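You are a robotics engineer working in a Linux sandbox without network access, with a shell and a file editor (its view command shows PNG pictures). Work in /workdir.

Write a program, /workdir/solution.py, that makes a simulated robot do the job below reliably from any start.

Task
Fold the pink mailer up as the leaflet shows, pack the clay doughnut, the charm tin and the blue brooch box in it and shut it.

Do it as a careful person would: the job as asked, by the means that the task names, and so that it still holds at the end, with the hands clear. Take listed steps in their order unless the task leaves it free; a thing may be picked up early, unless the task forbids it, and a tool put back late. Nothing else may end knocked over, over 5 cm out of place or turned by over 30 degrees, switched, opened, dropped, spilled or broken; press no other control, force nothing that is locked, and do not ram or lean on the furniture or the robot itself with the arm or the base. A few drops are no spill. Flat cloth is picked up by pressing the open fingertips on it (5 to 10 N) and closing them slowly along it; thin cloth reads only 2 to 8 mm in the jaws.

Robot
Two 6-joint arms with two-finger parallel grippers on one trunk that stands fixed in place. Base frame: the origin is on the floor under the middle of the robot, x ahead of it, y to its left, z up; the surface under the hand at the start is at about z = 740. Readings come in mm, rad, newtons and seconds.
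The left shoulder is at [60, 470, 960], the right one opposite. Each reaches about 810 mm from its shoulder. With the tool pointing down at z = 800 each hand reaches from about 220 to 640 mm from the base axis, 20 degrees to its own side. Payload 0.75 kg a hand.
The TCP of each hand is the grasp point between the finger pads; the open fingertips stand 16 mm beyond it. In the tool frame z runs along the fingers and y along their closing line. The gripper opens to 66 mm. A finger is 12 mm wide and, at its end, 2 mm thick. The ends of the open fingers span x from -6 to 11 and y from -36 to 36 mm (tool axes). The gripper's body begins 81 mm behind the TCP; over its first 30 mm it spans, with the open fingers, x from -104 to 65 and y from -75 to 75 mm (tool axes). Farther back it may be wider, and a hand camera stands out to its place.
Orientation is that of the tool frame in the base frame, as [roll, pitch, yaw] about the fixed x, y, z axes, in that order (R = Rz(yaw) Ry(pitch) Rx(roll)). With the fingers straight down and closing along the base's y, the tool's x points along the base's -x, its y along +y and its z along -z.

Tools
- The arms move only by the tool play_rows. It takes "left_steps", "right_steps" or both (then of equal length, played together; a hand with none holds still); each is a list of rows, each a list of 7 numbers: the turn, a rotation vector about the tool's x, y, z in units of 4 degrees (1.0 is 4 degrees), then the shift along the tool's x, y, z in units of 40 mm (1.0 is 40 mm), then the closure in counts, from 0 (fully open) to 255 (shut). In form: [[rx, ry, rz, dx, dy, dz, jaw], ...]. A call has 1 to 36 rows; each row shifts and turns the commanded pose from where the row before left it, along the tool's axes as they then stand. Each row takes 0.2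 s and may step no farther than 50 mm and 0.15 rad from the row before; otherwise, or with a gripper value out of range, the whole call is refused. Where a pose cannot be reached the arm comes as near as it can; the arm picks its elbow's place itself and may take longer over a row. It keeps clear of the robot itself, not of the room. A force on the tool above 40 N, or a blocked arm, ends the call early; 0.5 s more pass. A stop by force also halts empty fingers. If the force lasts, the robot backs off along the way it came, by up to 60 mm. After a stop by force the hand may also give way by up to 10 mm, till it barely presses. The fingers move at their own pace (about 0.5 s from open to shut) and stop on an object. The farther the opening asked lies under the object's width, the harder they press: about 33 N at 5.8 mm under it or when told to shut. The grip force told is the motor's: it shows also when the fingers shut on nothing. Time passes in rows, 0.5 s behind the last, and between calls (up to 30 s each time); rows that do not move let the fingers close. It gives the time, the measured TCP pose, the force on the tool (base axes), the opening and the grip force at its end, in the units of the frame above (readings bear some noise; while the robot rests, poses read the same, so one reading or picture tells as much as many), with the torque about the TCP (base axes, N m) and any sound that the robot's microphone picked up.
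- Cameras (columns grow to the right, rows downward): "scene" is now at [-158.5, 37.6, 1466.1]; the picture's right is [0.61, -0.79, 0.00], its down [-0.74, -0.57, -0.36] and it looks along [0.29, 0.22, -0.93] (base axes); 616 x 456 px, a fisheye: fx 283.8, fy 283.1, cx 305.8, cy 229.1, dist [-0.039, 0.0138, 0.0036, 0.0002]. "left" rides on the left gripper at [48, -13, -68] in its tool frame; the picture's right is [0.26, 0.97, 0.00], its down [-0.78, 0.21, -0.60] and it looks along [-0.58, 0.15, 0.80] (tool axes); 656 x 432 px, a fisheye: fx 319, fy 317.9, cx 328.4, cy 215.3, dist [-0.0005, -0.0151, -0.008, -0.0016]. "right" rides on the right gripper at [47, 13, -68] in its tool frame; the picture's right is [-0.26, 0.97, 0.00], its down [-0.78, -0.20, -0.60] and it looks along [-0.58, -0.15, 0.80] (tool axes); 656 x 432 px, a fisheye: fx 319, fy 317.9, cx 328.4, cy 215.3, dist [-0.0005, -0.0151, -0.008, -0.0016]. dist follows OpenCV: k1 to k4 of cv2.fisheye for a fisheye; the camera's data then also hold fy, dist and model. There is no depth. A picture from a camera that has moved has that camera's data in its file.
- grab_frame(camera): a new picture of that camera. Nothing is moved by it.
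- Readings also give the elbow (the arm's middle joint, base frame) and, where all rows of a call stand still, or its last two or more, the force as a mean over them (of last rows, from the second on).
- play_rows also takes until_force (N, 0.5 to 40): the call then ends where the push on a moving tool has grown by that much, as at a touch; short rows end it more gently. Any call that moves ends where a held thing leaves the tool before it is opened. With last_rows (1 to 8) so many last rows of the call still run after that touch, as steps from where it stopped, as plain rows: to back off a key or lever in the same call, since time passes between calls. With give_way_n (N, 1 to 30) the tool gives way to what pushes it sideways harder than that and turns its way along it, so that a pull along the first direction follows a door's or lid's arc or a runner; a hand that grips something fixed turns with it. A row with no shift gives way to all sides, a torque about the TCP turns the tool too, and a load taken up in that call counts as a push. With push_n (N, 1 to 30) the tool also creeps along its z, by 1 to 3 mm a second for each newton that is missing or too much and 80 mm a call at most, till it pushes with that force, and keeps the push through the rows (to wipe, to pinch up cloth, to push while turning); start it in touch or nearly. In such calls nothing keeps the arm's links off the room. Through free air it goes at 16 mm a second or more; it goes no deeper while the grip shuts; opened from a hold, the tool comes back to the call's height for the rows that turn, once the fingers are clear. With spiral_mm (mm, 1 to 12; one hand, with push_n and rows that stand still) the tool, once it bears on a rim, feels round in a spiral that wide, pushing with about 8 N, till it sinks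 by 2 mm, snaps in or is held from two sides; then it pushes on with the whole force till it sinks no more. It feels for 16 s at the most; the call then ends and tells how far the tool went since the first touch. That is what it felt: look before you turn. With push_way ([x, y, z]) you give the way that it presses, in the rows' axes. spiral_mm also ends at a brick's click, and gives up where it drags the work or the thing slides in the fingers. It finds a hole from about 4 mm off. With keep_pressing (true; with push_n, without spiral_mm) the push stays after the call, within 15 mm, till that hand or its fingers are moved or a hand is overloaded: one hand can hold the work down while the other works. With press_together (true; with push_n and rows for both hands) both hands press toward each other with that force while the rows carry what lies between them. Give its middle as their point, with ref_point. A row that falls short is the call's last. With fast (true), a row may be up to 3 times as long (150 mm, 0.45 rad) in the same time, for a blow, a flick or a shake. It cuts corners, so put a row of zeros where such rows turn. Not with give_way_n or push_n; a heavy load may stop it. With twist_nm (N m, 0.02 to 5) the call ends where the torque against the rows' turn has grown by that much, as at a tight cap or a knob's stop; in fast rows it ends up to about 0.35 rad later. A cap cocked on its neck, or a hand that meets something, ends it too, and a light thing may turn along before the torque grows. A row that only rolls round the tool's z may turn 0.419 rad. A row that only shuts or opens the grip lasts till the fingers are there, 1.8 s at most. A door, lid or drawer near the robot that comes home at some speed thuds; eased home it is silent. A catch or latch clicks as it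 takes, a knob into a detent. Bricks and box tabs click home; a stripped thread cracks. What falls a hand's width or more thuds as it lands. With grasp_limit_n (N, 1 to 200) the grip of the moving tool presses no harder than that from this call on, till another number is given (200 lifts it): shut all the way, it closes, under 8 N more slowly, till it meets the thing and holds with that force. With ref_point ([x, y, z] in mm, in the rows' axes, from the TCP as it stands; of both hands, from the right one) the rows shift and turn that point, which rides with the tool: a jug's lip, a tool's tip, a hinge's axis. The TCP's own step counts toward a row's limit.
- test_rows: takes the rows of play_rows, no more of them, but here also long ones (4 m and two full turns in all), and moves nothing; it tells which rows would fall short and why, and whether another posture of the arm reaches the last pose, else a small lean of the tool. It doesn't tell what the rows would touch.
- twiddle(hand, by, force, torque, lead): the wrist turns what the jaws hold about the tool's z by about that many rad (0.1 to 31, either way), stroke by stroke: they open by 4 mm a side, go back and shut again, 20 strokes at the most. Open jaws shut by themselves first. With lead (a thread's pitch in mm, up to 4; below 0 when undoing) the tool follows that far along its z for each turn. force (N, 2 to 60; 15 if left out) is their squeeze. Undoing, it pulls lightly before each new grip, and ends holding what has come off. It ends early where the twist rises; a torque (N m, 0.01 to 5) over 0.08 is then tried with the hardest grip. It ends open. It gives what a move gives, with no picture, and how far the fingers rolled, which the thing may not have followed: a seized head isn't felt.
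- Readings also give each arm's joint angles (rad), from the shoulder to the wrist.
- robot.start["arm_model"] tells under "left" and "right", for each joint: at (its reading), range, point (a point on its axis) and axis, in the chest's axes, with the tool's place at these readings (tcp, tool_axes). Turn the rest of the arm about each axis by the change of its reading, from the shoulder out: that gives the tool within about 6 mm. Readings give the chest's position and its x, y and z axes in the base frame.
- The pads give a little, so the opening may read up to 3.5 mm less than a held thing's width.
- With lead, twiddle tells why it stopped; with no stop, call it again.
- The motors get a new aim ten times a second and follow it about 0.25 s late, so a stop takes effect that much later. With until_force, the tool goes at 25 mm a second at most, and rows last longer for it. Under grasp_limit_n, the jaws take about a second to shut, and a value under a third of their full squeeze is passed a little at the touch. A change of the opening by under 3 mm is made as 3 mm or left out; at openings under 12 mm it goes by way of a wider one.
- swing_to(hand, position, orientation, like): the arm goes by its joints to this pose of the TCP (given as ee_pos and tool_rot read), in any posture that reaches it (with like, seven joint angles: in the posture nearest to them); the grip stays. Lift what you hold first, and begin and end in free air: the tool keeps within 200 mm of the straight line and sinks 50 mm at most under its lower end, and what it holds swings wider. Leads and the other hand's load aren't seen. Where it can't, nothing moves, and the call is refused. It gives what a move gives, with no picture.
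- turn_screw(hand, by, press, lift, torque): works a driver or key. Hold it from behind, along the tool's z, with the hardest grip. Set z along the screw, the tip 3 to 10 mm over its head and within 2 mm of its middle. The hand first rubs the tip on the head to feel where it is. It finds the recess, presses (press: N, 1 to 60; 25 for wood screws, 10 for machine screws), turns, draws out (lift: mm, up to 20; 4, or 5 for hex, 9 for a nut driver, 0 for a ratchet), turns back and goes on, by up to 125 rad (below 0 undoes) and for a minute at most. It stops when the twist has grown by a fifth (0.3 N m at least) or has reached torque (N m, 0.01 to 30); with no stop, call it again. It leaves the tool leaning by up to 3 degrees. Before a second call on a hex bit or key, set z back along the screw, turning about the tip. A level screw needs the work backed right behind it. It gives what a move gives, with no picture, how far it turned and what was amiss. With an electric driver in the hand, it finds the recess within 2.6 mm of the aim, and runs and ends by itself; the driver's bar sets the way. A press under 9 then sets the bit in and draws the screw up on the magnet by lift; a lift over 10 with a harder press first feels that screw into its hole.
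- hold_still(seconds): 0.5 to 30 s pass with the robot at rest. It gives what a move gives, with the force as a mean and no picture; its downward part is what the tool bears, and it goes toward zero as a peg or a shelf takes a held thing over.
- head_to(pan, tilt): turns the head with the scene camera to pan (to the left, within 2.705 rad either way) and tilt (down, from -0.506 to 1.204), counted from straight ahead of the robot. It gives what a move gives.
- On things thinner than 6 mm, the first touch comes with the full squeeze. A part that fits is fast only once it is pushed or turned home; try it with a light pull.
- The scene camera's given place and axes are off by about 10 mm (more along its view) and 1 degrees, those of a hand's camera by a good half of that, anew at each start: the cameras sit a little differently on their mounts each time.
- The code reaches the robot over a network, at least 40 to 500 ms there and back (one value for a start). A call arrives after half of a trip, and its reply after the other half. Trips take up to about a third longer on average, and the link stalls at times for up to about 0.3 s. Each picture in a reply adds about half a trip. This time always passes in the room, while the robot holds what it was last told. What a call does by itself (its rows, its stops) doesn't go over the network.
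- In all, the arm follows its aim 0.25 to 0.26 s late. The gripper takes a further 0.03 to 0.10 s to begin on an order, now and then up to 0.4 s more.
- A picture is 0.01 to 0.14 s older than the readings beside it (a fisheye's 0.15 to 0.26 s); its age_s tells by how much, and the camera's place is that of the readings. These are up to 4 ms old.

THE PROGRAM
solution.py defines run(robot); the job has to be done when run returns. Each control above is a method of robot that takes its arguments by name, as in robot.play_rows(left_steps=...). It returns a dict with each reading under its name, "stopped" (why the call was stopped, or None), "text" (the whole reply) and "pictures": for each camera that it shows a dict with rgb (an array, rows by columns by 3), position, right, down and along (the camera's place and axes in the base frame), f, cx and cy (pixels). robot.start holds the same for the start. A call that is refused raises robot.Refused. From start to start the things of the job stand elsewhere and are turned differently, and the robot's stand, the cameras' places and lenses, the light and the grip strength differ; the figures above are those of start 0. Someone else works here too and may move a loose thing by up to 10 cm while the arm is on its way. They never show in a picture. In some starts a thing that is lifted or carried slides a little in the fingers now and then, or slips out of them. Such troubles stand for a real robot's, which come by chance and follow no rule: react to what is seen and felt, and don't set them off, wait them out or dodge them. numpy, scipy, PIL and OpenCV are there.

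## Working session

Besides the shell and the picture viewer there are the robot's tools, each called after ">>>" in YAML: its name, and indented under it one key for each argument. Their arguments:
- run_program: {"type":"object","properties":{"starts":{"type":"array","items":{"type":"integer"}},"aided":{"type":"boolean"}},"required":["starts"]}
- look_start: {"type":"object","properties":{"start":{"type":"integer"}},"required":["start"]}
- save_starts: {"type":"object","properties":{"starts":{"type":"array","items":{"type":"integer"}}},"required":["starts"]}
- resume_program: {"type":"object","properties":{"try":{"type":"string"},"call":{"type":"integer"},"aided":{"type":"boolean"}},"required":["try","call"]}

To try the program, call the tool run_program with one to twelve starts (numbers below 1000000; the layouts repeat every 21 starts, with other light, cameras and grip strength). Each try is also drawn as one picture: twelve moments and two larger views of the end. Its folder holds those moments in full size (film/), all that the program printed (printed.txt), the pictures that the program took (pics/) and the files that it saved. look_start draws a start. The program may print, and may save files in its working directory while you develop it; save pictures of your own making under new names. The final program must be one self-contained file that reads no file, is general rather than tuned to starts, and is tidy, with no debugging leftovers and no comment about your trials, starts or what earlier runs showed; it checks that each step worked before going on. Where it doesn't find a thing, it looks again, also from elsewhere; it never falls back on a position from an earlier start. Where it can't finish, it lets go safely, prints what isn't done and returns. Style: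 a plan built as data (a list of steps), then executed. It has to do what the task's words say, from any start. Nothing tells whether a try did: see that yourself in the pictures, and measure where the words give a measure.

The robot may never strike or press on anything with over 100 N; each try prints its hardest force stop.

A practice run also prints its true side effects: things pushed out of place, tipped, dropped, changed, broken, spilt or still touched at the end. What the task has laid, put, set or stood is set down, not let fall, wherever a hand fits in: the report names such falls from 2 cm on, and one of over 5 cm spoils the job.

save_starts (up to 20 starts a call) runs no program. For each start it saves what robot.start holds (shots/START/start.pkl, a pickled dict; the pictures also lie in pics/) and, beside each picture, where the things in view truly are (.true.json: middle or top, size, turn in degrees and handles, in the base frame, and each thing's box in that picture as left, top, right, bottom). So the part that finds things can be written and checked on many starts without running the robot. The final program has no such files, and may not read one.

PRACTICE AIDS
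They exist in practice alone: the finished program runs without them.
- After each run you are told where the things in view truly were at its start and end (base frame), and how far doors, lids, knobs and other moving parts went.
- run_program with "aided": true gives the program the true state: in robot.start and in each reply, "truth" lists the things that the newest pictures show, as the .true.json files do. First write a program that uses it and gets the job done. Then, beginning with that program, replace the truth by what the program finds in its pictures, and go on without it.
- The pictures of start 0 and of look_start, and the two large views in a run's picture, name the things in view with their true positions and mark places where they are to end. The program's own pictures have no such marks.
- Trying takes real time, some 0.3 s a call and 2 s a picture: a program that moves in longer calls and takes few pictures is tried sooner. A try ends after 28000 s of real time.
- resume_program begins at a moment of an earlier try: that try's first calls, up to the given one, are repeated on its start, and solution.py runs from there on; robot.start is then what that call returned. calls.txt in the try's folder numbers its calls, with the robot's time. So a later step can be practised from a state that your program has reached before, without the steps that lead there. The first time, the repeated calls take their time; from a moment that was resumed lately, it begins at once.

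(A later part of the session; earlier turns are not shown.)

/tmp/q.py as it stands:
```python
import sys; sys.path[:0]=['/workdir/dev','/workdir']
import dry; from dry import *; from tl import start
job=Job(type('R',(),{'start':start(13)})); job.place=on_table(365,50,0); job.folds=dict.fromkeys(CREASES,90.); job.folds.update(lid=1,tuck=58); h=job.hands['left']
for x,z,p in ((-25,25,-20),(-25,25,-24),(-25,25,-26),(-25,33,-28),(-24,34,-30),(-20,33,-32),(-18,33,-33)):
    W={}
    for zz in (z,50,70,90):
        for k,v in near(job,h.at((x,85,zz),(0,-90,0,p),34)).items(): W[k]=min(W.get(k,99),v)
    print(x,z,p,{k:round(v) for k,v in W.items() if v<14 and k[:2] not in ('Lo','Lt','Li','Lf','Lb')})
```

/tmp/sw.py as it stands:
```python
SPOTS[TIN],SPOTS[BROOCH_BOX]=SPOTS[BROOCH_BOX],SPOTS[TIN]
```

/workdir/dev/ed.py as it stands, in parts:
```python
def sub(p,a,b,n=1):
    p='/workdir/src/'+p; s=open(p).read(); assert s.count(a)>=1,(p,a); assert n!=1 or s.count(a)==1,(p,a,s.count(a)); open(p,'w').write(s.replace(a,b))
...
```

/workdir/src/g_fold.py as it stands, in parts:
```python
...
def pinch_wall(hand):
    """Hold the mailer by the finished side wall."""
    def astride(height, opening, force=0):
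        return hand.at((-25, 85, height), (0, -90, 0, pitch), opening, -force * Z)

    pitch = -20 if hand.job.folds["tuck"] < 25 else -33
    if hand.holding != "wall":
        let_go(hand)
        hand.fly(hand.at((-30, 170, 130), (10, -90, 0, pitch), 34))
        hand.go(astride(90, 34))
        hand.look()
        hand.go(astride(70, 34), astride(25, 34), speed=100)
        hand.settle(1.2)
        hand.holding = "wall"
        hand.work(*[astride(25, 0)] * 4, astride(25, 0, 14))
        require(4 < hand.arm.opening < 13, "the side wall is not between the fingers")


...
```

```bash
cd /workdir && sed -i 's/for x,z,p in .*/for x,z,p in ((-25,39,-36),(-25,40,-38),(-25,41,-40),(-25,42,-42)):/' /tmp/q.py && python3 /tmp/q.py && python3 - <<'P'
import sys; sys.path.insert(0,'dev')
from ed import *
sub('g_fold.py','''    pitch = -20 if hand.job.folds["tuck"] < 25 else -33
''','''    pitch, low = (-20, 25) if hand.job.folds["tuck"] < 25 else (-40, 41)
''')
sub('g_fold.py','astride(70, 34), astride(25, 34)','astride(70, 34), astride(low, 34)')
sub('g_fold.py','*[astride(25, 0)] * 4, astride(25, 0, 14)','*[astride(low, 0)] * 4, astride(low, 0, 14)')
P
python3 build.py /tmp/sw.py && python3 dev/dry.py 374 -6 -2 22 26 -p; python3 build.py dev/faults.py /tmp/f.py && cat /tmp/f.py
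```

```text
-25 39 -36 {'front/tip': 2}
-25 40 -38 {'front/tip': 2}
-25 41 -40 {'front/tip': 1}
-25 42 -42 {'front/tip': 1}
24 pinch_wall:11 l:front/tip=2
25 pinch_wall:11 l:front/tip=2
low y -312.0 306.0 x 218.0 557.0 far 569.0
FAULTS={3:'moved9',4:'openR',5:'swap',6:'release',7:'outside',8:'moved15 moved26'}
```

```bash
cd /workdir && sed -i 's/else (-40, 41)/else (-36, 41)/' src/g_fold.py && python3 build.py dev/faults.py /tmp/f.py
```

```text
(no output)
```

>>> run_program:
  starts: [58,64,66,67,68,69,70,71,72,73,74,75]
  aided: true

```text
start 58: the program ran to its end; ended at 1097 s after 577 calls; force stops 0; side effects: none; picture: runs/057_start58/film.png
truly, at the start (base frame, mm): pink mailer middle [381.0, 203.0, 741.0], turned -91.0 degrees; clay doughnut middle [503.0, 37.0, 749.0], turned -39.0 degrees; pink mailer inside top [385.0, 203.0, 743.0], turned -91.0 degrees; charm tin middle [503.0, -119.0, 750.0], turned 15.0 degrees; blue brooch box middle [527.0, 375.0, 750.0], turned -19.0 degrees; pink mailer left inner wall middle [385.0, 377.0, 741.0], turned to 0.0 degrees (shut 90.0, open 0.0); pink mailer right inner wall middle [377.0, 29.0, 741.0], turned to 0.0 degrees (shut 90.0, open 0.0); pink mailer left wall top middle [384.0, 348.0, 741.0], turned to 0.0 degrees (shut 90.0, open 0.0); pink mailer right wall top middle [378.0, 58.0, 741.0], turned to 0.0 degrees (shut 90.0, open 0.0); pink mailer left back ear middle [465.0, 311.0, 741.0], turned to 0.0 degrees (shut 90.0, open 0.0); pink mailer left outer wall middle [384.0, 318.0, 741.0], turned to -0.0 degrees (shut 90.0, open 0.0); pink mailer right outer wall middle [378.0, 88.0, 741.0], turned to -0.0 degrees (shut 90.0, open 0.0); pink mailer right front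 ear middle [297.0, 95.0, 741.0], turned to -0.0 degrees (shut 90.0, open 0.0); pink mailer left lid wing middle [549.0, 295.0, 741.0], turned to 0.0 degrees (shut 90.0, open 0.0); pink mailer left front ear middle [302.0, 315.0, 741.0], turned to -0.0 degrees (shut 90.0, open 0.0); pink mailer right back ear middle [460.0, 92.0, 741.0], turned to 0.0 degrees (shut 90.0, open 0.0)
truly, at the end (base frame, mm): pink mailer right wall top middle [367.0, -27.0, 794.0], turned to 92.4 degrees (shut 90.0, open 0.0); pink mailer right outer wall middle [367.0, -31.0, 768.0], turned to 89.5 degrees (shut 90.0, open 0.0); pink mailer left wall top middle [365.0, 143.0, 794.0], turned to 92.5 degrees (shut 90.0, open 0.0); pink mailer right inner wall middle [367.0, -24.0, 768.0], turned to 86.8 degrees (shut 90.0, open 0.0); pink mailer right lid wing middle [368.0, -18.0, 773.0], turned to 94.1 degrees (shut 90.0, open 0.0); pink mailer left outer wall middle [365.0, 146.0, 768.0], turned to 89.5 degrees (shut 90.0, open 0.0); pink mailer left inner wall middle [365.0, 139.0, 768.0], turned to 86.7 degrees (shut 90.0, open 0.0); pink mailer left lid wing middle [365.0, 134.0, 773.0], turned to 93.7 degrees (shut 90.0, open 0.0); pink mailer lid middle [367.0, 58.0, 792.0], turned to 91.5 degrees (shut 90.0, open 0.0); pink mailer front wall middle [309.0, 57.0, 768.0], turned to 89.3 degrees (shut 90.0, open 0.0); pink mailer tuck flap middle [312.0, 57.0, 767.0], turned to 88.0 degrees (shut 90.0, open 0.0); pink mailer back wall middle [422.0, 59.0, 768.0], turned to 90.9 degrees (shut 90.0, open 0.0)
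truly, parts that move: pink mailer left inner wall turns from 90 (shut) to 0 (open) degrees: 0 at the start, 0 to 107.5 on the way, 86.7 at the end; pink mailer right inner wall turns from 90 (shut) to 0 (open) degrees: 0 at the start, 0 to 107.1 on the way, 86.8 at the end; pink mailer left wall top turns from 90 (shut) to 0 (open) degrees: 0 at the start, 0 to 95.2 on the way, 92.5 at the end; pink mailer right wall top turns from 90 (shut) to 0 (open) degrees: 0 at the start, -0.2 to 98.5 on the way, 92.4 at the end; pink mailer left back ear turns from 90 (shut) to 0 (open) degrees: 0 at the start, -4.5 to 138.9 on the way, 89.5 at the end; pink mailer left outer wall turns from 90 (shut) to 0 (open) degrees: -0 at the start, -3.1 to 90.6 on the way, 89.5 at the end; pink mailer right outer wall turns from 90 (shut) to 0 (open) degrees: -0 at the start, -0 to 90.5 on the way, 89.5 at the end; pink mailer right front ear turns from 90 (shut) to 0 (open) degrees: -0 at the start, -5.5 to 149.4 on the way, 89.5 at the end

start 64: the program ran to its end; ended at 1142 s after 550 calls; force stops 0; side effects: none; picture: runs/057_start64/film.png
truly, at the start (base frame, mm): pink mailer middle [271.0, 151.0, 741.0], turned -58.0 degrees; clay doughnut middle [618.0, -193.0, 749.0], turned 81.0 degrees; pink mailer inside top [274.0, 153.0, 743.0], turned -58.0 degrees; charm tin middle [486.0, -110.0, 750.0], turned 3.0 degrees; blue brooch box middle [559.0, 355.0, 750.0], turned -97.0 degrees; pink mailer back wall middle [342.0, 195.0, 741.0], turned to -0.0 degrees (shut 90.0, open 0.0); pink mailer lid middle [411.0, 238.0, 741.0], turned to -0.0 degrees (shut 90.0, open 0.0); pink mailer left lid wing middle [361.0, 320.0, 741.0], turned to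 0.0 degrees (shut 90.0, open 0.0); pink mailer left back ear middle [283.0, 287.0, 741.0], turned to 0.0 degrees (shut 90.0, open 0.0); pink mailer right lid wing middle [462.0, 157.0, 741.0], turned to 0.0 degrees (shut 90.0, open 0.0); pink mailer right back ear middle [398.0, 101.0, 741.0], turned to 0.0 degrees (shut 90.0, open 0.0); pink mailer tuck flap middle [477.0, 279.0, 741.0], turned to -0.0 degrees (shut 90.0, open 0.0); pink mailer right front ear middle [259.0, 15.0, 741.0], turned to -0.0 degrees (shut 90.0, open 0.0); pink mailer right inner wall middle [363.0, 3.0, 741.0], turned to 0.0 degrees (shut 90.0, open 0.0); pink mailer right wall top middle [347.0, 28.0, 741.0], turned to 0.0 degrees (shut 90.0, open 0.0); pink mailer right outer wall middle [332.0, 53.0, 741.0], turned to -0.0 degrees (shut 90.0, open 0.0)
truly, at the end (base frame, mm): pink mailer right wall top middle [364.0, -31.0, 794.0], turned to 92.1 degrees (shut 90.0, open 0.0); pink mailer right outer wall middle [364.0, -34.0, 768.0], turned to 89.5 degrees (shut 90.0, open 0.0); pink mailer left wall top middle [360.0, 140.0, 794.0], turned to 92.6 degrees (shut 90.0, open 0.0); pink mailer right inner wall middle [364.0, -27.0, 768.0], turned to 87.2 degrees (shut 90.0, open 0.0); pink mailer right lid wing middle [364.0, -21.0, 773.0], turned to 94.4 degrees (shut 90.0, open 0.0); pink mailer left outer wall middle [360.0, 143.0, 768.0], turned to 89.5 degrees (shut 90.0, open 0.0); pink mailer left inner wall middle [360.0, 136.0, 768.0], turned to 86.7 degrees (shut 90.0, open 0.0); pink mailer left lid wing middle [360.0, 130.0, 773.0], turned to 93.5 degrees (shut 90.0, open 0.0); pink mailer lid middle [363.0, 54.0, 792.0], turned to 91.5 degrees (shut 90.0, open 0.0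); pink mailer front wall middle [305.0, 53.0, 768.0], turned to 89.3 degrees (shut 90.0, open 0.0); pink mailer tuck flap middle [308.0, 53.0, 767.0], turned to 88.0 degrees (shut 90.0, open 0.0); pink mailer back wall middle [418.0, 56.0, 768.0], turned to 90.9 degrees (shut 90.0, open 0.0); mailer leaflet middle [755.0, 147.0, 873.0], turned -80.0 degrees
truly, parts that move: pink mailer back wall turns from 90 (shut) to 0 (open) degrees: -0 at the start, -0 to 137.1 on the way, 90.9 at the end; pink mailer lid turns from 90 (shut) to 0 (open) degrees: -0 at the start, -1.2 to 91.5 on the way, 91.5 at the end; pink mailer left lid wing turns from 90 (shut) to 0 (open) degrees: 0 at the start, 0 to 159.2 on the way, 93.5 at the end; pink mailer left back ear turns from 90 (shut) to 0 (open) degrees: 0 at the start, -3.7 to 136.6 on the way, 89.5 at the end; pink mailer right lid wing turns from 90 (shut) to 0 (open) degrees: 0 at the start, -2.2 to 160.9 on the way, 94.4 at the end; pink mailer right back ear turns from 90 (shut) to 0 (open) degrees: 0 at the start, -1.3 to 163.7 on the way, 89.5 at the end; pink mailer tuck flap turns from 90 (shut) to 0 (open) degrees: -0 at the start, -1 to 121.3 on the way, 88 at the end; pink mailer right front ear turns from 90 (shut) to 0 (open) degrees: -0 at the start, -6 to 152.2 on the way, 89.5 at the end

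start 66: the program ran to its end; ended at 1252 s after 612 calls; force stops 0; side effects: none; picture: runs/057_start66/film.png
truly, at the start (base frame, mm): pink mailer middle [303.0, 159.0, 741.0], turned -96.0 degrees; clay doughnut middle [434.0, -149.0, 749.0], turned 62.0 degrees; pink mailer inside top [307.0, 159.0, 743.0], turned -96.0 degrees; charm tin middle [576.0, 1.0, 750.0], turned 87.0 degrees; blue brooch box middle [511.0, 413.0, 750.0], turned 119.0 degrees; pink mailer right inner wall middle [283.0, -14.0, 741.0], turned to 0.0 degrees (shut 90.0, open 0.0); pink mailer right wall top middle [286.0, 15.0, 741.0], turned to 0.0 degrees (shut 90.0, open 0.0); pink mailer left back ear middle [396.0, 259.0, 741.0], turned to 0.0 degrees (shut 90.0, open 0.0); pink mailer right outer wall middle [290.0, 45.0, 741.0], turned to -0.0 degrees (shut 90.0, open 0.0); pink mailer left lid wing middle [478.0, 236.0, 741.0], turned to 0.0 degrees (shut 90.0, open 0.0); pink mailer left wall top middle [319.0, 303.0, 741.0], turned to 0.0 degrees (shut 90.0, open 0.0); pink mailer right back ear middle [372.0, 41.0, 741.0], turned to 0.0 degrees (shut 90.0, open 0.0); pink mailer left inner wall middle [322.0, 332.0, 741.0], turned to 0.0 degrees (shut 90.0, open 0.0); pink mailer right front ear middle [209.0, 60.0, 741.0], turned to -0.0 degrees (shut 90.0, open 0.0); pink mailer left outer wall middle [316.0, 274.0, 741.0], turned to -0.0 degrees (shut 90.0, open 0.0); pink mailer back wall middle [385.0, 150.0, 741.0], turned to -0.0 degrees (shut 90.0, open 0.0)
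truly, at the end (base frame, mm): pink mailer right wall top middle [357.0, -32.0, 794.0], turned to 91.1 degrees (shut 90.0, open 0.0); pink mailer right outer wall middle [357.0, -35.0, 768.0], turned to 89.5 degrees (shut 90.0, open 0.0); pink mailer left wall top middle [356.0, 139.0, 794.0], turned to 92.8 degrees (shut 90.0, open 0.0); pink mailer right inner wall middle [357.0, -28.0, 768.0], turned to 88.2 degrees (shut 90.0, open 0.0); pink mailer right lid wing middle [358.0, -23.0, 773.0], turned to 92.4 degrees (shut 90.0, open 0.0); pink mailer left outer wall middle [356.0, 142.0, 768.0], turned to 89.5 degrees (shut 90.0, open 0.0); pink mailer left inner wall middle [356.0, 135.0, 768.0], turned to 86.4 degrees (shut 90.0, open 0.0); pink mailer left lid wing middle [356.0, 129.0, 773.0], turned to 93.5 degrees (shut 90.0, open 0.0); pink mailer lid middle [357.0, 53.0, 792.0], turned to 91.5 degrees (shut 90.0, open 0.0); pink mailer front wall middle [300.0, 53.0, 768.0], turned to 89.4 degrees (shut 90.0, open 0.0); pink mailer back wall middle [413.0, 54.0, 768.0], turned to 90.9 degrees (shut 90.0, open 0.0); mailer leaflet middle [759.0, 195.0, 873.0], turned -103.0 degrees
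truly, parts that move: pink mailer right inner wall turns from 90 (shut) to 0 (open) degrees: 0 at the start, 0 to 107 on the way, 88.2 at the end; pink mailer right wall top turns from 90 (shut) to 0 (open) degrees: 0 at the start, -0.2 to 98.4 on the way, 91.1 at the end; pink mailer left back ear turns from 90 (shut) to 0 (open) degrees: 0 at the start, -6.7 to 137.9 on the way, 89.5 at the end; pink mailer right outer wall turns from 90 (shut) to 0 (open) degrees: -0 at the start, -0.1 to 90.5 on the way, 89.5 at the end; pink mailer left lid wing turns from 90 (shut) to 0 (open) degrees: 0 at the start, 0 to 158.9 on the way, 93.5 at the end; pink mailer left wall top turns from 90 (shut) to 0 (open) degrees: 0 at the start, 0 to 98.7 on the way, 92.8 at the end; pink mailer right back ear turns from 90 (shut) to 0 (open) degrees: 0 at the start, -0.8 to 164.8 on the way, 89.6 at the end; pink mailer left inner wall turns from 90 (shut) to 0 (open) degrees: 0 at the start, 0 to 106.9 on the way, 86.4 at the end

start 67: the program ran to its end; ended at 978 s after 554 calls; force stops 0; side effects: none; picture: runs/057_start67/film.png
truly, at the start (base frame, mm): pink mailer middle [251.0, 26.0, 741.0], turned -75.0 degrees; clay doughnut middle [471.0, -120.0, 749.0], turned 95.0 degrees; pink mailer inside top [255.0, 27.0, 743.0], turned -75.0 degrees; charm tin middle [536.0, -97.0, 750.0], turned 2.0 degrees; blue brooch box middle [314.0, 311.0, 750.0], turned 79.0 degrees; pink mailer left lid wing middle [386.0, 161.0, 741.0], turned to 0.0 degrees (shut 90.0, open 0.0); pink mailer left back ear middle [302.0, 153.0, 741.0], turned to 0.0 degrees (shut 90.0, open 0.0); pink mailer tuck flap middle [485.0, 88.0, 741.0], turned to -0.0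 degrees (shut 90.0, open 0.0); pink mailer right inner wall middle [296.0, -143.0, 741.0], turned to 0.0 degrees (shut 90.0, open 0.0); pink mailer right wall top middle [288.0, -114.0, 741.0], turned to 0.0 degrees (shut 90.0, open 0.0); pink mailer lid middle [410.0, 68.0, 741.0], turned to -0.0 degrees (shut 90.0, open 0.0); pink mailer right outer wall middle [280.0, -86.0, 741.0], turned to -0.0 degrees (shut 90.0, open 0.0); pink mailer right back ear middle [358.0, -59.0, 741.0], turned to 0.0 degrees (shut 90.0, open 0.0); pink mailer right front ear middle [200.0, -101.0, 741.0], turned to -0.0 degrees (shut 90.0, open 0.0); pink mailer right lid wing middle [436.0, -25.0, 741.0], turned to 0.0 degrees (shut 90.0, open 0.0); pink mailer back wall middle [331.0, 47.0, 741.0], turned to -0.0 degrees (shut 90.0, open 0.0)
truly, at the end (base frame, mm): pink mailer right wall top middle [375.0, -25.0, 794.0], turned to 92.6 degrees (shut 90.0, open 0.0); pink mailer left wall top middle [369.0, 145.0, 794.0], turned to 92.8 degrees (shut 90.0, open 0.0); pink mailer right outer wall middle [375.0, -29.0, 768.0], turned to 89.5 degrees (shut 90.0, open 0.0); pink mailer right inner wall middle [375.0, -21.0, 768.0], turned to 86.6 degrees (shut 90.0, open 0.0); pink mailer left outer wall middle [369.0, 148.0, 768.0], turned to 89.5 degrees (shut 90.0, open 0.0); pink mailer left inner wall middle [369.0, 141.0, 768.0], turned to 86.4 degrees (shut 90.0, open 0.0); pink mailer left lid wing middle [370.0, 136.0, 773.0], turned to 93.8 degrees (shut 90.0, open 0.0); pink mailer lid middle [373.0, 60.0, 792.0], turned to 91.5 degrees (shut 90.0, open 0.0); pink mailer front wall middle [315.0, 58.0, 768.0], turned to 89.4 degrees (shut 90.0, open 0.0); pink mailer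 tuck flap middle [318.0, 58.0, 767.0], turned to 88.0 degrees (shut 90.0, open 0.0); pink mailer back wall middle [428.0, 62.0, 768.0], turned to 90.9 degrees (shut 90.0, open 0.0); mailer leaflet middle [738.0, 207.0, 873.0], turned -91.0 degrees
truly, parts that move: pink mailer left lid wing turns from 90 (shut) to 0 (open) degrees: 0 at the start, -0.2 to 159.6 on the way, 93.8 at the end; pink mailer left back ear turns from 90 (shut) to 0 (open) degrees: 0 at the start, -4.3 to 140.2 on the way, 89.5 at the end; pink mailer tuck flap turns from 90 (shut) to 0 (open) degrees: -0 at the start, -0.4 to 114.6 on the way, 88 at the end; pink mailer right inner wall turns from 90 (shut) to 0 (open) degrees: 0 at the start, 0 to 107.6 on the way, 86.6 at the end; pink mailer right wall top turns from 90 (shut) to 0 (open) degrees: 0 at the start, -0.1 to 99.3 on the way, 92.6 at the end; pink mailer lid turns from 90 (shut) to 0 (open) degrees: -0 at the start, -1 to 91.5 on the way, 91.5 at the end; pink mailer right outer wall turns from 90 (shut) to 0 (open) degrees: -0 at the start, -0 to 90.5 on the way, 89.5 at the end; pink mailer right back ear turns from 90 (shut) to 0 (open) degrees: 0 at the start, -1 to 141.3 on the way, 89.5 at the end

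start 68: the program ran to its end; ended at 1179 s after 597 calls; force stops 0; side effects: none; picture: runs/057_start68/film.png
truly, at the start (base frame, mm): pink mailer middle [332.0, 218.0, 741.0], turned -111.0 degrees; clay doughnut middle [335.0, -42.0, 749.0], turned -122.0 degrees; pink mailer inside top [336.0, 216.0, 743.0], turned -111.0 degrees; charm tin middle [563.0, -137.0, 750.0], turned 35.0 degrees; blue brooch box middle [532.0, 422.0, 750.0], turned -123.0 degrees; pink mailer right inner wall middle [271.0, 55.0, 741.0], turned to 0.0 degrees (shut 90.0, open 0.0); pink mailer right wall top middle [281.0, 82.0, 741.0], turned to 0.0 degrees (shut 90.0, open 0.0); pink mailer right outer wall middle [292.0, 110.0, 741.0], turned to -0.0 degrees (shut 90.0, open 0.0); pink mailer right back ear middle [370.0, 87.0, 741.0], turned to 0.0 degrees (shut 90.0, open 0.0); pink mailer left outer wall middle [372.0, 326.0, 741.0], turned to -0.0 degrees (shut 90.0, open 0.0); pink mailer left wall top middle [383.0, 354.0, 741.0], turned to 0.0 degrees (shut 90.0, open 0.0); pink mailer left inner wall middle [393.0, 381.0, 741.0], turned to 0.0 degrees (shut 90.0, open 0.0); pink mailer right front ear middle [217.0, 144.0, 741.0], turned to -0.0 degrees (shut 90.0, open 0.0); pink mailer left back ear middle [447.0, 292.0, 741.0], turned to 0.0 degrees (shut 90.0, open 0.0); pink mailer left front ear middle [294.0, 349.0, 741.0], turned to -0.0 degrees (shut 90.0, open 0.0); pink mailer right lid wing middle [454.0, 70.0, 741.0], turned to 0.0 degrees (shut 90.0, open 0.0)
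truly, at the end (base frame, mm): pink mailer right wall top middle [356.0, -31.0, 795.0], turned to 89.5 degrees (shut 90.0, open 0.0); pink mailer right outer wall middle [356.0, -34.0, 768.0], turned to 89.5 degrees (shut 90.0, open 0.0); pink mailer left wall top middle [357.0, 139.0, 794.0], turned to 90.8 degrees (shut 90.0, open 0.0); pink mailer right inner wall middle [356.0, -27.0, 769.0], turned to 89.7 degrees (shut 90.0, open 0.0); pink mailer left outer wall middle [357.0, 143.0, 768.0], turned to 89.5 degrees (shut 90.0, open 0.0); pink mailer left inner wall middle [357.0, 135.0, 768.0], turned to 88.4 degrees (shut 90.0, open 0.0); pink mailer left lid wing middle [357.0, 129.0, 773.0], turned to 94.7 degrees (shut 90.0, open 0.0); pink mailer lid middle [358.0, 54.0, 792.0], turned to 91.5 degrees (shut 90.0, open 0.0); pink mailer front wall middle [300.0, 54.0, 768.0], turned to 89.4 degrees (shut 90.0, open 0.0); pink mailer back wall middle [413.0, 54.0, 768.0], turned to 90.9 degrees (shut 90.0, open 0.0)
truly, parts that move: pink mailer right inner wall turns from 90 (shut) to 0 (open) degrees: 0 at the start, 0 to 106.4 on the way, 89.7 at the end; pink mailer right wall top turns from 90 (shut) to 0 (open) degrees: 0 at the start, -0.1 to 98.8 on the way, 89.5 at the end; pink mailer right outer wall turns from 90 (shut) to 0 (open) degrees: -0 at the start, -0 to 90.5 on the way, 89.5 at the end; pink mailer right back ear turns from 90 (shut) to 0 (open) degrees: 0 at the start, -1 to 165.6 on the way, 89.7 at the end; pink mailer left outer wall turns from 90 (shut) to 0 (open) degrees: -0 at the start, -2.2 to 90.5 on the way, 89.5 at the end; pink mailer left wall top turns from 90 (shut) to 0 (open) degrees: 0 at the start, 0 to 99.2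 on the way, 90.8 at the end; pink mailer left inner wall turns from 90 (shut) to 0 (open) degrees: 0 at the start, 0 to 105.9 on the way, 88.4 at the end; pink mailer right front ear turns from 90 (shut) to 0 (open) degrees: -0 at the start, -4.8 to 167.2 on the way, 89.5 at the end

start 69: the program ran to its end; ended at 1049 s after 615 calls; force stops 0; side effects: none; picture: runs/057_start69/film.png
truly, at the start (base frame, mm): pink mailer middle [287.0, 189.0, 741.0], turned -90.0 degrees; clay doughnut middle [476.0, -88.0, 749.0], turned 107.0 degrees; pink mailer inside top [291.0, 189.0, 743.0], turned -90.0 degrees; charm tin middle [467.0, 17.0, 750.0], turned 7.0 degrees; blue brooch box middle [553.0, 337.0, 750.0], turned 100.0 degrees; pink mailer right inner wall middle [288.0, 15.0, 741.0], turned to 0.0 degrees (shut 90.0, open 0.0); pink mailer right wall top middle [287.0, 44.0, 741.0], turned to 0.0 degrees (shut 90.0, open 0.0); pink mailer right outer wall middle [287.0, 74.0, 741.0], turned to -0.0 degrees (shut 90.0, open 0.0); pink mailer right back ear middle [369.0, 80.0, 741.0], turned to 0.0 degrees (shut 90.0, open 0.0); pink mailer right front ear middle [206.0, 79.0, 741.0], turned to -0.0 degrees (shut 90.0, open 0.0); pink mailer right lid wing middle [453.0, 93.0, 741.0], turned to 0.0 degrees (shut 90.0, open 0.0); pink mailer left back ear middle [368.0, 299.0, 741.0], turned to 0.0 degrees (shut 90.0, open 0.0); pink mailer left inner wall middle [286.0, 363.0, 741.0], turned to 0.0 degrees (shut 90.0, open 0.0); pink mailer left lid wing middle [452.0, 286.0, 741.0], turned to 0.0 degrees (shut 90.0, open 0.0); pink mailer back wall middle [370.0, 189.0, 741.0], turned to -0.0 degrees (shut 90.0, open 0.0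); pink mailer front wall middle [204.0, 189.0, 741.0], turned to 0.0 degrees (shut 90.0, open 0.0)
truly, at the end (base frame, mm): pink mailer right wall top middle [376.0, -24.0, 794.0], turned to 94.0 degrees (shut 90.0, open 0.0); pink mailer left wall top middle [355.0, 145.0, 794.0], turned to 92.9 degrees (shut 90.0, open 0.0); pink mailer right outer wall middle [377.0, -27.0, 768.0], turned to 89.5 degrees (shut 90.0, open 0.0); pink mailer right inner wall middle [376.0, -20.0, 768.0], turned to 85.3 degrees (shut 90.0, open 0.0); pink mailer left outer wall middle [355.0, 149.0, 768.0], turned to 89.5 degrees (shut 90.0, open 0.0); pink mailer left inner wall middle [356.0, 142.0, 768.0], turned to 86.3 degrees (shut 90.0, open 0.0); pink mailer left lid wing middle [357.0, 136.0, 773.0], turned to 93.0 degrees (shut 90.0, open 0.0); pink mailer front wall middle [309.0, 54.0, 768.0], turned to 89.4 degrees (shut 90.0, open 0.0); pink mailer tuck flap middle [312.0, 54.0, 767.0], turned to 88.0 degrees (shut 90.0, open 0.0); pink mailer lid middle [367.0, 61.0, 792.0], turned to 91.5 degrees (shut 90.0, open 0.0); mailer leaflet middle [726.0, 254.0, 873.0], turned -92.0 degrees
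truly, parts that move: pink mailer right inner wall turns from 90 (shut) to 0 (open) degrees: 0 at the start, 0 to 107 on the way, 85.3 at the end; pink mailer right wall top turns from 90 (shut) to 0 (open) degrees: 0 at the start, -0.2 to 98.4 on the way, 94 at the end; pink mailer right outer wall turns from 90 (shut) to 0 (open) degrees: -0 at the start, -0 to 90.5 on the way, 89.5 at the end; pink mailer right back ear turns from 90 (shut) to 0 (open) degrees: 0 at the start, -1.3 to 163.6 on the way, 89.5 at the end; pink mailer right front ear turns from 90 (shut) to 0 (open) degrees: -0 at the start, -5.2 to 155.3 on the way, 89.5 at the end; pink mailer right lid wing turns from 90 (shut) to 0 (open) degrees: 0 at the start, -2.1 to 159.2 on the way, 93.2 at the end; pink mailer left back ear turns from 90 (shut) to 0 (open) degrees: 0 at the start, -3.3 to 142.9 on the way, 89.5 at the end; pink mailer left inner wall turns from 90 (shut) to 0 (open) degrees: 0 at the start, 0 to 107 on the way, 86.3 at the end

start 70: the program ran to its end; ended at 1348 s after 653 calls; force stops 0; side effects: none; picture: runs/057_start70/film.png
truly, at the start (base frame, mm): pink mailer middle [321.0, 183.0, 741.0], turned -93.0 degrees; clay doughnut middle [599.0, -123.0, 749.0], turned -114.0 degrees; pink mailer inside top [325.0, 183.0, 743.0], turned -93.0 degrees; charm tin middle [499.0, -17.0, 750.0], turned -116.0 degrees; blue brooch box middle [597.0, 349.0, 750.0], turned 179.0 degrees; pink mailer left back ear middle [408.0, 288.0, 741.0], turned to 0.0 degrees (shut 90.0, open 0.0); pink mailer left lid wing middle [491.0, 270.0, 741.0], turned to 0.0 degrees (shut 90.0, open 0.0); pink mailer left inner wall middle [330.0, 357.0,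 741.0], turned to 0.0 degrees (shut 90.0, open 0.0); pink mailer left wall top middle [329.0, 328.0, 741.0], turned to 0.0 degrees (shut 90.0, open 0.0); pink mailer left outer wall middle [327.0, 298.0, 741.0], turned to -0.0 degrees (shut 90.0, open 0.0); pink mailer right inner wall middle [311.0, 9.0, 741.0], turned to 0.0 degrees (shut 90.0, open 0.0); pink mailer right wall top middle [313.0, 38.0, 741.0], turned to 0.0 degrees (shut 90.0, open 0.0); pink mailer right outer wall middle [314.0, 68.0, 741.0], turned to -0.0 degrees (shut 90.0, open 0.0); pink mailer right front ear middle [233.0, 78.0, 741.0], turned to -0.0 degrees (shut 90.0, open 0.0); pink mailer lid middle [485.0, 174.0, 741.0], turned to -0.0 degrees (shut 90.0, open 0.0); pink mailer back wall middle [404.0, 178.0, 741.0], turned to -0.0 degrees (shut 90.0, open 0.0)
truly, at the end (base frame, mm): pink mailer middle [417.0, 46.0, 741.0], turned -81.0 degrees; clay doughnut middle [442.0, 43.0, 752.0], turned -26.0 degrees; pink mailer inside top [421.0, 47.0, 743.0], turned -81.0 degrees; charm tin middle [396.0, -9.0, 753.0], turned 37.0 degrees; blue brooch box middle [386.0, 79.0, 753.0], turned -173.0 degrees; pink mailer left lid wing middle [412.0, 123.0, 828.0], turned to 91.6 degrees (shut 90.0, open 0.0); pink mailer left wall top middle [403.0, 130.0, 794.0], turned to 92.7 degrees (shut 90.0, open 0.0); pink mailer left front ear middle [371.0, 125.0, 767.0], turned to 89.5 degrees (shut 90.0, open 0.0); pink mailer left outer wall middle [402.0, 134.0, 768.0], turned to 89.5 degrees (shut 90.0, open 0.0); pink mailer left inner wall middle [404.0, 127.0, 768.0], turned to 86.5 degrees (shut 90.0, open 0.0); pink mailer tuck flap middle [386.0, 41.0, 877.0], turned to 68.3 degrees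 (shut 90.0, open 0.0); pink mailer lid middle [440.0, 50.0, 839.0], turned to 36.2 degrees (shut 90.0, open 0.0); pink mailer right lid wing middle [437.0, -29.0, 828.0], turned to 89.3 degrees (shut 90.0, open 0.0); pink mailer right wall top middle [431.0, -38.0, 794.0], turned to 94.0 degrees (shut 90.0, open 0.0)
truly, parts that move: pink mailer left back ear turns from 90 (shut) to 0 (open) degrees: 0 at the start, -7.2 to 139.3 on the way, 89.5 at the end; pink mailer left lid wing turns from 90 (shut) to 0 (open) degrees: 0 at the start, -0.1 to 158.7 on the way, 91.6 at the end; pink mailer left inner wall turns from 90 (shut) to 0 (open) degrees: 0 at the start, 0 to 106.2 on the way, 86.5 at the end; pink mailer left wall top turns from 90 (shut) to 0 (open) degrees: 0 at the start, 0 to 98.1 on the way, 92.7 at the end; pink mailer left outer wall turns from 90 (shut) to 0 (open) degrees: -0 at the start, -3.1 to 90.5 on the way, 89.5 at the end; pink mailer right inner wall turns from 90 (shut) to 0 (open) degrees: 0 at the start, 0 to 106.9 on the way, 85.2 at the end; pink mailer right wall top turns from 90 (shut) to 0 (open) degrees: 0 at the start, -0.1 to 98.9 on the way, 94 at the end; pink mailer right outer wall turns from 90 (shut) to 0 (open) degrees: -0 at the start, -0 to 90.5 on the way, 89.5 at the end

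start 71: the program ran to its end; ended at 1149 s after 642 calls; force stops 0; side effects: none; picture: runs/057_start71/film.png
truly, at the start (base frame, mm): pink mailer middle [352.0, 174.0, 741.0], turned -85.0 degrees; clay doughnut middle [537.0, -145.0, 749.0], turned -80.0 degrees; pink mailer inside top [356.0, 175.0, 743.0], turned -85.0 degrees; charm tin middle [496.0, -37.0, 750.0], turned -91.0 degrees; blue brooch box middle [566.0, 388.0, 750.0], turned -146.0 degrees; pink mailer left outer wall middle [342.0, 289.0, 741.0], turned to -0.0 degrees (shut 90.0, open 0.0); pink mailer left wall top middle [339.0, 319.0, 741.0], turned to 0.0 degrees (shut 90.0, open 0.0); pink mailer left front ear middle [261.0, 277.0, 741.0], turned to -0.0 degrees (shut 90.0, open 0.0); pink mailer left back ear middle [424.0, 291.0, 741.0], turned to 0.0 degrees (shut 90.0, open 0.0); pink mailer front wall middle [269.0, 167.0, 741.0], turned to 0.0 degrees (shut 90.0, open 0.0); pink mailer back wall middle [435.0, 181.0, 741.0], turned to -0.0 degrees (shut 90.0, open 0.0); pink mailer left inner wall middle [337.0, 348.0, 741.0], turned to 0.0 degrees (shut 90.0, open 0.0); pink mailer right inner wall middle [367.0, 1.0, 741.0], turned to 0.0 degrees (shut 90.0, open 0.0); pink mailer right front ear middle [280.0, 58.0, 741.0], turned to -0.0 degrees (shut 90.0, open 0.0); pink mailer right wall top middle [364.0, 30.0, 741.0], turned to 0.0 degrees (shut 90.0, open 0.0); pink mailer left lid wing middle [508.0, 284.0, 741.0], turned to 0.0 degrees (shut 90.0, open 0.0)
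truly, at the end (base frame, mm): pink mailer right wall top middle [365.0, -31.0, 794.0], turned to 91.9 degrees (shut 90.0, open 0.0); pink mailer left wall top middle [366.0, 140.0, 795.0], turned to 87.4 degrees (shut 90.0, open 0.0); pink mailer right outer wall middle [365.0, -34.0, 768.0], turned to 89.5 degrees (shut 90.0, open 0.0); pink mailer right inner wall middle [365.0, -27.0, 768.0], turned to 87.3 degrees (shut 90.0, open 0.0); pink mailer left outer wall middle [366.0, 143.0, 768.0], turned to 89.5 degrees (shut 90.0, open 0.0); pink mailer left inner wall middle [366.0, 136.0, 769.0], turned to 91.8 degrees (shut 90.0, open 0.0); pink mailer left lid wing middle [365.0, 131.0, 773.0], turned to 92.1 degrees (shut 90.0, open 0.0); pink mailer lid middle [366.0, 55.0, 792.0], turned to 91.1 degrees (shut 90.0, open 0.0); pink mailer front wall middle [308.0, 55.0, 768.0], turned to 89.1 degrees (shut 90.0, open 0.0); mailer leaflet middle [753.0, 235.0, 873.0], turned -96.0 degrees
truly, parts that move: pink mailer left outer wall turns from 90 (shut) to 0 (open) degrees: -0 at the start, -4.4 to 90.5 on the way, 89.5 at the end; pink mailer left wall top turns from 90 (shut) to 0 (open) degrees: 0 at the start, 0 to 98.5 on the way, 87.4 at the end; pink mailer left front ear turns from 90 (shut) to 0 (open) degrees: -0 at the start, -7.5 to 153.3 on the way, 89.5 at the end; pink mailer left back ear turns from 90 (shut) to 0 (open) degrees: 0 at the start, -6.2 to 142.4 on the way, 89.5 at the end; pink mailer front wall turns from 90 (shut) to 0 (open) degrees: 0 at the start, 0 to 139.7 on the way, 89.1 at the end; pink mailer back wall turns from 90 (shut) to 0 (open) degrees: -0 at the start, -0 to 138.8 on the way, 91.4 at the end; pink mailer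 left inner wall turns from 90 (shut) to 0 (open) degrees: 0 at the start, 0 to 109.1 on the way, 91.8 at the end; pink mailer right inner wall turns from 90 (shut) to 0 (open) degrees: 0 at the start, 0 to 105.6 on the way, 87.3 at the end

start 72: the program ran to its end; ended at 1128 s after 578 calls; force stops 0; side effects: none; picture: runs/057_start72/film.png
truly, at the start (base frame, mm): pink mailer middle [318.0, 175.0, 741.0], turned -122.0 degrees; clay doughnut middle [576.0, -44.0, 749.0], turned 92.0 degrees; pink mailer inside top [321.0, 173.0, 743.0], turned -122.0 degrees; charm tin middle [383.0, -178.0, 750.0], turned 34.0 degrees; blue brooch box middle [552.0, 362.0, 750.0], turned 132.0 degrees; pink mailer right inner wall middle [225.0, 28.0, 741.0], turned to 0.0 degrees (shut 90.0, open 0.0); pink mailer right back ear middle [328.0, 39.0, 741.0], turned to 0.0 degrees (shut 90.0, open 0.0); pink mailer right wall top middle [240.0, 53.0, 741.0], turned to 0.0 degrees (shut 90.0, open 0.0); pink mailer right outer wall middle [256.0, 78.0, 741.0], turned to -0.0 degrees (shut 90.0, open 0.0); pink mailer right lid wing middle [406.0, 5.0, 741.0], turned to 0.0 degrees (shut 90.0, open 0.0); pink mailer right front ear middle [190.0, 126.0, 741.0], turned to -0.0 degrees (shut 90.0, open 0.0); pink mailer back wall middle [388.0, 130.0, 741.0], turned to -0.0 degrees (shut 90.0, open 0.0); pink mailer lid middle [457.0, 87.0, 741.0], turned to -0.0 degrees (shut 90.0, open 0.0); pink mailer left inner wall middle [412.0, 322.0, 741.0], turned to 0.0 degrees (shut 90.0, open 0.0); pink mailer left wall top middle [396.0, 297.0, 741.0], turned to 0.0 degrees (shut 90.0, open 0.0); pink mailer tuck flap middle [522.0, 45.0, 741.0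], turned to -0.0 degrees (shut 90.0, open 0.0)
truly, at the end (base frame, mm): pink mailer right wall top middle [362.0, -32.0, 794.0], turned to 92.2 degrees (shut 90.0, open 0.0); pink mailer right outer wall middle [362.0, -36.0, 768.0], turned to 89.5 degrees (shut 90.0, open 0.0); pink mailer left wall top middle [360.0, 138.0, 794.0], turned to 92.0 degrees (shut 90.0, open 0.0); pink mailer right inner wall middle [362.0, -28.0, 768.0], turned to 87.0 degrees (shut 90.0, open 0.0); pink mailer left outer wall middle [360.0, 141.0, 768.0], turned to 89.5 degrees (shut 90.0, open 0.0); pink mailer left inner wall middle [360.0, 134.0, 768.0], turned to 87.2 degrees (shut 90.0, open 0.0); pink mailer left lid wing middle [361.0, 130.0, 773.0], turned to 91.1 degrees (shut 90.0, open 0.0); pink mailer lid middle [362.0, 53.0, 792.0], turned to 91.5 degrees (shut 90.0, open 0.0); pink mailer front wall middle [305.0, 52.0, 768.0], turned to 89.4 degrees (shut 90.0, open 0.0); pink mailer back wall middle [417.0, 54.0, 768.0], turned to 90.9 degrees (shut 90.0, open 0.0)
truly, parts that move: pink mailer right inner wall turns from 90 (shut) to 0 (open) degrees: 0 at the start, 0 to 108 on the way, 87 at the end; pink mailer right back ear turns from 90 (shut) to 0 (open) degrees: 0 at the start, -1.3 to 162.8 on the way, 89.5 at the end; pink mailer right wall top turns from 90 (shut) to 0 (open) degrees: 0 at the start, -0.2 to 98.4 on the way, 92.2 at the end; pink mailer right outer wall turns from 90 (shut) to 0 (open) degrees: -0 at the start, -0.1 to 90.5 on the way, 89.5 at the end; pink mailer right lid wing turns from 90 (shut) to 0 (open) degrees: 0 at the start, -1.1 to 157.9 on the way, 92.6 at the end; pink mailer right front ear turns from 90 (shut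) to 0 (open) degrees: -0 at the start, -1 to 154.3 on the way, 89.5 at the end; pink mailer back wall turns from 90 (shut) to 0 (open) degrees: -0 at the start, -0 to 137.3 on the way, 90.9 at the end; pink mailer lid turns from 90 (shut) to 0 (open) degrees: -0 at the start, -0.8 to 91.5 on the way, 91.5 at the end

start 73: the program ran to its end; ended at 999 s after 580 calls; force stops 0; side effects: none; picture: runs/057_start73/film.png
truly, at the start (base frame, mm): pink mailer middle [427.0, 168.0, 741.0], turned -60.0 degrees; clay doughnut middle [530.0, -172.0, 749.0], turned 30.0 degrees; pink mailer inside top [430.0, 170.0, 743.0], turned -60.0 degrees; charm tin middle [444.0, -123.0, 750.0], turned -21.0 degrees; blue brooch box middle [444.0, 394.0, 750.0], turned -150.0 degrees; pink mailer left outer wall middle [369.0, 267.0, 741.0], turned to -0.0 degrees (shut 90.0, open 0.0); pink mailer right front ear middle [411.0, 32.0, 741.0], turned to -0.0 degrees (shut 90.0, open 0.0); pink mailer left wall top middle [354.0, 293.0, 741.0], turned to 0.0 degrees (shut 90.0, open 0.0); pink mailer left back ear middle [443.0, 304.0, 741.0], turned to 0.0 degrees (shut 90.0, open 0.0); pink mailer left inner wall middle [339.0, 319.0, 741.0], turned to 0.0 degrees (shut 90.0, open 0.0); pink mailer left front ear middle [301.0, 222.0, 741.0], turned to -0.0 degrees (shut 90.0, open 0.0); pink mailer back wall middle [499.0, 210.0, 741.0], turned to -0.0 degrees (shut 90.0, open 0.0); pink mailer left lid wing middle [522.0, 334.0, 741.0], turned to 0.0 degrees (shut 90.0, open 0.0); pink mailer front wall middle [355.0, 126.0, 741.0], turned to 0.0 degrees (shut 90.0, open 0.0); pink mailer right wall top middle [499.0, 43.0, 741.0], turned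 to 0.0 degrees (shut 90.0, open 0.0); pink mailer right inner wall middle [514.0, 17.0, 741.0], turned to 0.0 degrees (shut 90.0, open 0.0)
truly, at the end (base frame, mm): pink mailer right wall top middle [368.0, -24.0, 795.0], turned to 90.4 degrees (shut 90.0, open 0.0); pink mailer left wall top middle [367.0, 146.0, 794.0], turned to 92.3 degrees (shut 90.0, open 0.0); pink mailer right outer wall middle [368.0, -28.0, 768.0], turned to 89.5 degrees (shut 90.0, open 0.0); pink mailer right inner wall middle [368.0, -20.0, 768.0], turned to 88.8 degrees (shut 90.0, open 0.0); pink mailer right lid wing middle [369.0, -16.0, 773.0], turned to 90.5 degrees (shut 90.0, open 0.0); pink mailer left outer wall middle [367.0, 150.0, 768.0], turned to 89.5 degrees (shut 90.0, open 0.0); pink mailer left inner wall middle [367.0, 142.0, 768.0], turned to 86.9 degrees (shut 90.0, open 0.0); pink mailer left lid wing middle [367.0, 137.0, 773.0], turned to 94.1 degrees (shut 90.0, open 0.0); pink mailer lid middle [368.0, 61.0, 792.0], turned to 91.5 degrees (shut 90.0, open 0.0); pink mailer front wall middle [311.0, 60.0, 768.0], turned to 89.4 degrees (shut 90.0, open 0.0)
truly, parts that move: pink mailer left outer wall turns from 90 (shut) to 0 (open) degrees: -0 at the start, -3.3 to 90.5 on the way, 89.5 at the end; pink mailer right front ear turns from 90 (shut) to 0 (open) degrees: -0 at the start, -5.8 to 153.8 on the way, 89.5 at the end; pink mailer left wall top turns from 90 (shut) to 0 (open) degrees: 0 at the start, 0 to 97.9 on the way, 92.3 at the end; pink mailer left back ear turns from 90 (shut) to 0 (open) degrees: 0 at the start, -5.3 to 139 on the way, 89.5 at the end; pink mailer left inner wall turns from 90 (shut) to 0 (open) degrees: 0 at the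 start, 0 to 109.6 on the way, 86.9 at the end; pink mailer left front ear turns from 90 (shut) to 0 (open) degrees: -0 at the start, -5.9 to 151.7 on the way, 89.5 at the end; pink mailer back wall turns from 90 (shut) to 0 (open) degrees: -0 at the start, -0 to 138.3 on the way, 90.9 at the end; pink mailer left lid wing turns from 90 (shut) to 0 (open) degrees: 0 at the start, -0.1 to 160.8 on the way, 94.1 at the end

start 74: the program ran to its end; ended at 1106 s after 616 calls; force stops 0; side effects: none; picture: runs/057_start74/film.png
truly, at the start (base frame, mm): pink mailer middle [360.0, 47.0, 741.0], turned -60.0 degrees; clay doughnut middle [622.0, -143.0, 749.0], turned -169.0 degrees; pink mailer inside top [363.0, 49.0, 743.0], turned -60.0 degrees; charm tin middle [554.0, -90.0, 750.0], turned -13.0 degrees; blue brooch box middle [555.0, 322.0, 750.0], turned 102.0 degrees; pink mailer right front ear middle [344.0, -89.0, 741.0], turned to -0.0 degrees (shut 90.0, open 0.0); pink mailer right inner wall middle [447.0, -104.0, 741.0], turned to 0.0 degrees (shut 90.0, open 0.0); pink mailer right wall top middle [432.0, -79.0, 741.0], turned to 0.0 degrees (shut 90.0, open 0.0); pink mailer right outer wall middle [417.0, -53.0, 741.0], turned to -0.0 degrees (shut 90.0, open 0.0); pink mailer left outer wall middle [302.0, 146.0, 741.0], turned to -0.0 degrees (shut 90.0, open 0.0); pink mailer left wall top middle [287.0, 172.0, 741.0], turned to 0.0 degrees (shut 90.0, open 0.0); pink mailer left back ear middle [375.0, 182.0, 741.0], turned to 0.0 degrees (shut 90.0, open 0.0); pink mailer left inner wall middle [272.0, 197.0, 741.0], turned to 0.0 degrees (shut 90.0, open 0.0); pink mailer left front ear middle [234.0, 100.0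, 741.0], turned to -0.0 degrees (shut 90.0, open 0.0); pink mailer right back ear middle [485.0, -7.0, 741.0], turned to 0.0 degrees (shut 90.0, open 0.0); pink mailer front wall middle [288.0, 5.0, 741.0], turned to 0.0 degrees (shut 90.0, open 0.0)
truly, at the end (base frame, mm): pink mailer right wall top middle [371.0, -33.0, 794.0], turned to 92.5 degrees (shut 90.0, open 0.0); pink mailer right outer wall middle [371.0, -37.0, 768.0], turned to 89.5 degrees (shut 90.0, open 0.0); pink mailer left wall top middle [369.0, 137.0, 795.0], turned to 84.6 degrees (shut 90.0, open 0.0); pink mailer right inner wall middle [371.0, -30.0, 768.0], turned to 86.7 degrees (shut 90.0, open 0.0); pink mailer left outer wall middle [369.0, 140.0, 768.0], turned to 89.5 degrees (shut 90.0, open 0.0); pink mailer left inner wall middle [369.0, 133.0, 769.0], turned to 94.5 degrees (shut 90.0, open 0.0); pink mailer left lid wing middle [369.0, 127.0, 773.0], turned to 93.8 degrees (shut 90.0, open 0.0); pink mailer lid middle [371.0, 52.0, 792.0], turned to 91.2 degrees (shut 90.0, open 0.0); pink mailer front wall middle [313.0, 51.0, 768.0], turned to 89.3 degrees (shut 90.0, open 0.0); pink mailer tuck flap middle [316.0, 51.0, 767.0], turned to 88.3 degrees (shut 90.0, open 0.0)
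truly, parts that move: pink mailer right front ear turns from 90 (shut) to 0 (open) degrees: -0 at the start, -6 to 167.2 on the way, 89.5 at the end; pink mailer right inner wall turns from 90 (shut) to 0 (open) degrees: 0 at the start, 0 to 105.4 on the way, 86.7 at the end; pink mailer right wall top turns from 90 (shut) to 0 (open) degrees: 0 at the start, -0.2 to 98.3 on the way, 92.5 at the end; pink mailer right outer wall turns from 90 (shut) to 0 (open) degrees: -0 at the start, -0 to 90.6 on the way, 89.5 at the end; pink mailer left outer wall turns from 90 (shut) to 0 (open) degrees: -0 at the start, -2 to 90.5 on the way, 89.5 at the end; pink mailer left wall top turns from 90 (shut) to 0 (open) degrees: 0 at the start, 0 to 98 on the way, 84.6 at the end; pink mailer left back ear turns from 90 (shut) to 0 (open) degrees: 0 at the start, -4.1 to 139.2 on the way, 89.5 at the end; pink mailer left inner wall turns from 90 (shut) to 0 (open) degrees: 0 at the start, 0 to 109.7 on the way, 94.5 at the end

start 75: the program ran to its end; ended at 956 s after 555 calls; force stops 0; side effects: none; picture: runs/057_start75/film.png
truly, at the start (base frame, mm): pink mailer middle [315.0, 82.0, 741.0], turned -79.0 degrees; clay doughnut middle [456.0, -167.0, 749.0], turned -136.0 degrees; pink mailer inside top [319.0, 83.0, 743.0], turned -79.0 degrees; charm tin middle [487.0, -93.0, 750.0], turned 54.0 degrees; blue brooch box middle [521.0, 411.0, 750.0], turned 59.0 degrees; pink mailer right wall top middle [343.0, -60.0, 741.0], turned to 0.0 degrees (shut 90.0, open 0.0); pink mailer right outer wall middle [337.0, -30.0, 741.0], turned to -0.0 degrees (shut 90.0, open 0.0); pink mailer right inner wall middle [349.0, -88.0, 741.0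], turned to 0.0 degrees (shut 90.0, open 0.0); pink mailer right back ear middle [416.0, -9.0, 741.0], turned to 0.0 degrees (shut 90.0, open 0.0); pink mailer right front ear middle [256.0, -41.0, 741.0], turned to -0.0 degrees (shut 90.0, open 0.0); pink mailer back wall middle [396.0, 99.0, 741.0], turned to -0.0 degrees (shut 90.0, open 0.0); pink mailer front wall middle [234.0, 66.0, 741.0], turned to 0.0 degrees (shut 90.0, open 0.0); pink mailer right lid wing middle [496.0, 20.0, 741.0], turned to 0.0 degrees (shut 90.0, open 0.0); pink mailer left back ear middle [373.0, 206.0, 741.0], turned to 0.0 degrees (shut 90.0, open 0.0); pink mailer left outer wall middle [292.0, 195.0, 741.0], turned to -0.0 degrees (shut 90.0, open 0.0); pink mailer left wall top middle [286.0, 225.0, 741.0], turned to 0.0 degrees (shut 90.0, open 0.0)
truly, at the end (base frame, mm): pink mailer right wall top middle [364.0, -33.0, 794.0], turned to 92.0 degrees (shut 90.0, open 0.0); pink mailer right outer wall middle [364.0, -36.0, 768.0], turned to 89.5 degrees (shut 90.0, open 0.0); pink mailer left wall top middle [363.0, 137.0, 794.0], turned to 92.6 degrees (shut 90.0, open 0.0); pink mailer right inner wall middle [364.0, -29.0, 768.0], turned to 87.2 degrees (shut 90.0, open 0.0); pink mailer left outer wall middle [363.0, 141.0, 768.0], turned to 89.5 degrees (shut 90.0, open 0.0); pink mailer left inner wall middle [363.0, 134.0, 768.0], turned to 86.6 degrees (shut 90.0, open 0.0); pink mailer left lid wing middle [363.0, 128.0, 773.0], turned to 93.8 degrees (shut 90.0, open 0.0); pink mailer lid middle [364.0, 52.0, 792.0], turned to 91.5 degrees (shut 90.0, open 0.0); pink mailer front wall middle [307.0, 52.0, 768.0], turned to 89.3 degrees (shut 90.0, open 0.0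); pink mailer tuck flap middle [310.0, 52.0, 767.0], turned to 88.0 degrees (shut 90.0, open 0.0); pink mailer back wall middle [420.0, 53.0, 768.0], turned to 90.9 degrees (shut 90.0, open 0.0); mailer leaflet middle [743.0, 281.0, 873.0], turned -72.0 degrees
truly, parts that move: pink mailer right wall top turns from 90 (shut) to 0 (open) degrees: 0 at the start, -0.1 to 98.4 on the way, 92 at the end; pink mailer right outer wall turns from 90 (shut) to 0 (open) degrees: -0 at the start, -0 to 90.5 on the way, 89.5 at the end; pink mailer right inner wall turns from 90 (shut) to 0 (open) degrees: 0 at the start, 0 to 111 on the way, 87.2 at the end; pink mailer right back ear turns from 90 (shut) to 0 (open) degrees: 0 at the start, -1 to 165.8 on the way, 89.5 at the end; pink mailer right front ear turns from 90 (shut) to 0 (open) degrees: -0 at the start, -2.5 to 154.9 on the way, 89.5 at the end; pink mailer back wall turns from 90 (shut) to 0 (open) degrees: -0 at the start, -0 to 137.8 on the way, 90.9 at the end; pink mailer front wall turns from 90 (shut) to 0 (open) degrees: 0 at the start, 0 to 138.2 on the way, 89.3 at the end; pink mailer right lid wing turns from 90 (shut) to 0 (open) degrees: 0 at the start, -4.2 to 161.1 on the way, 94.4 at the end
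```

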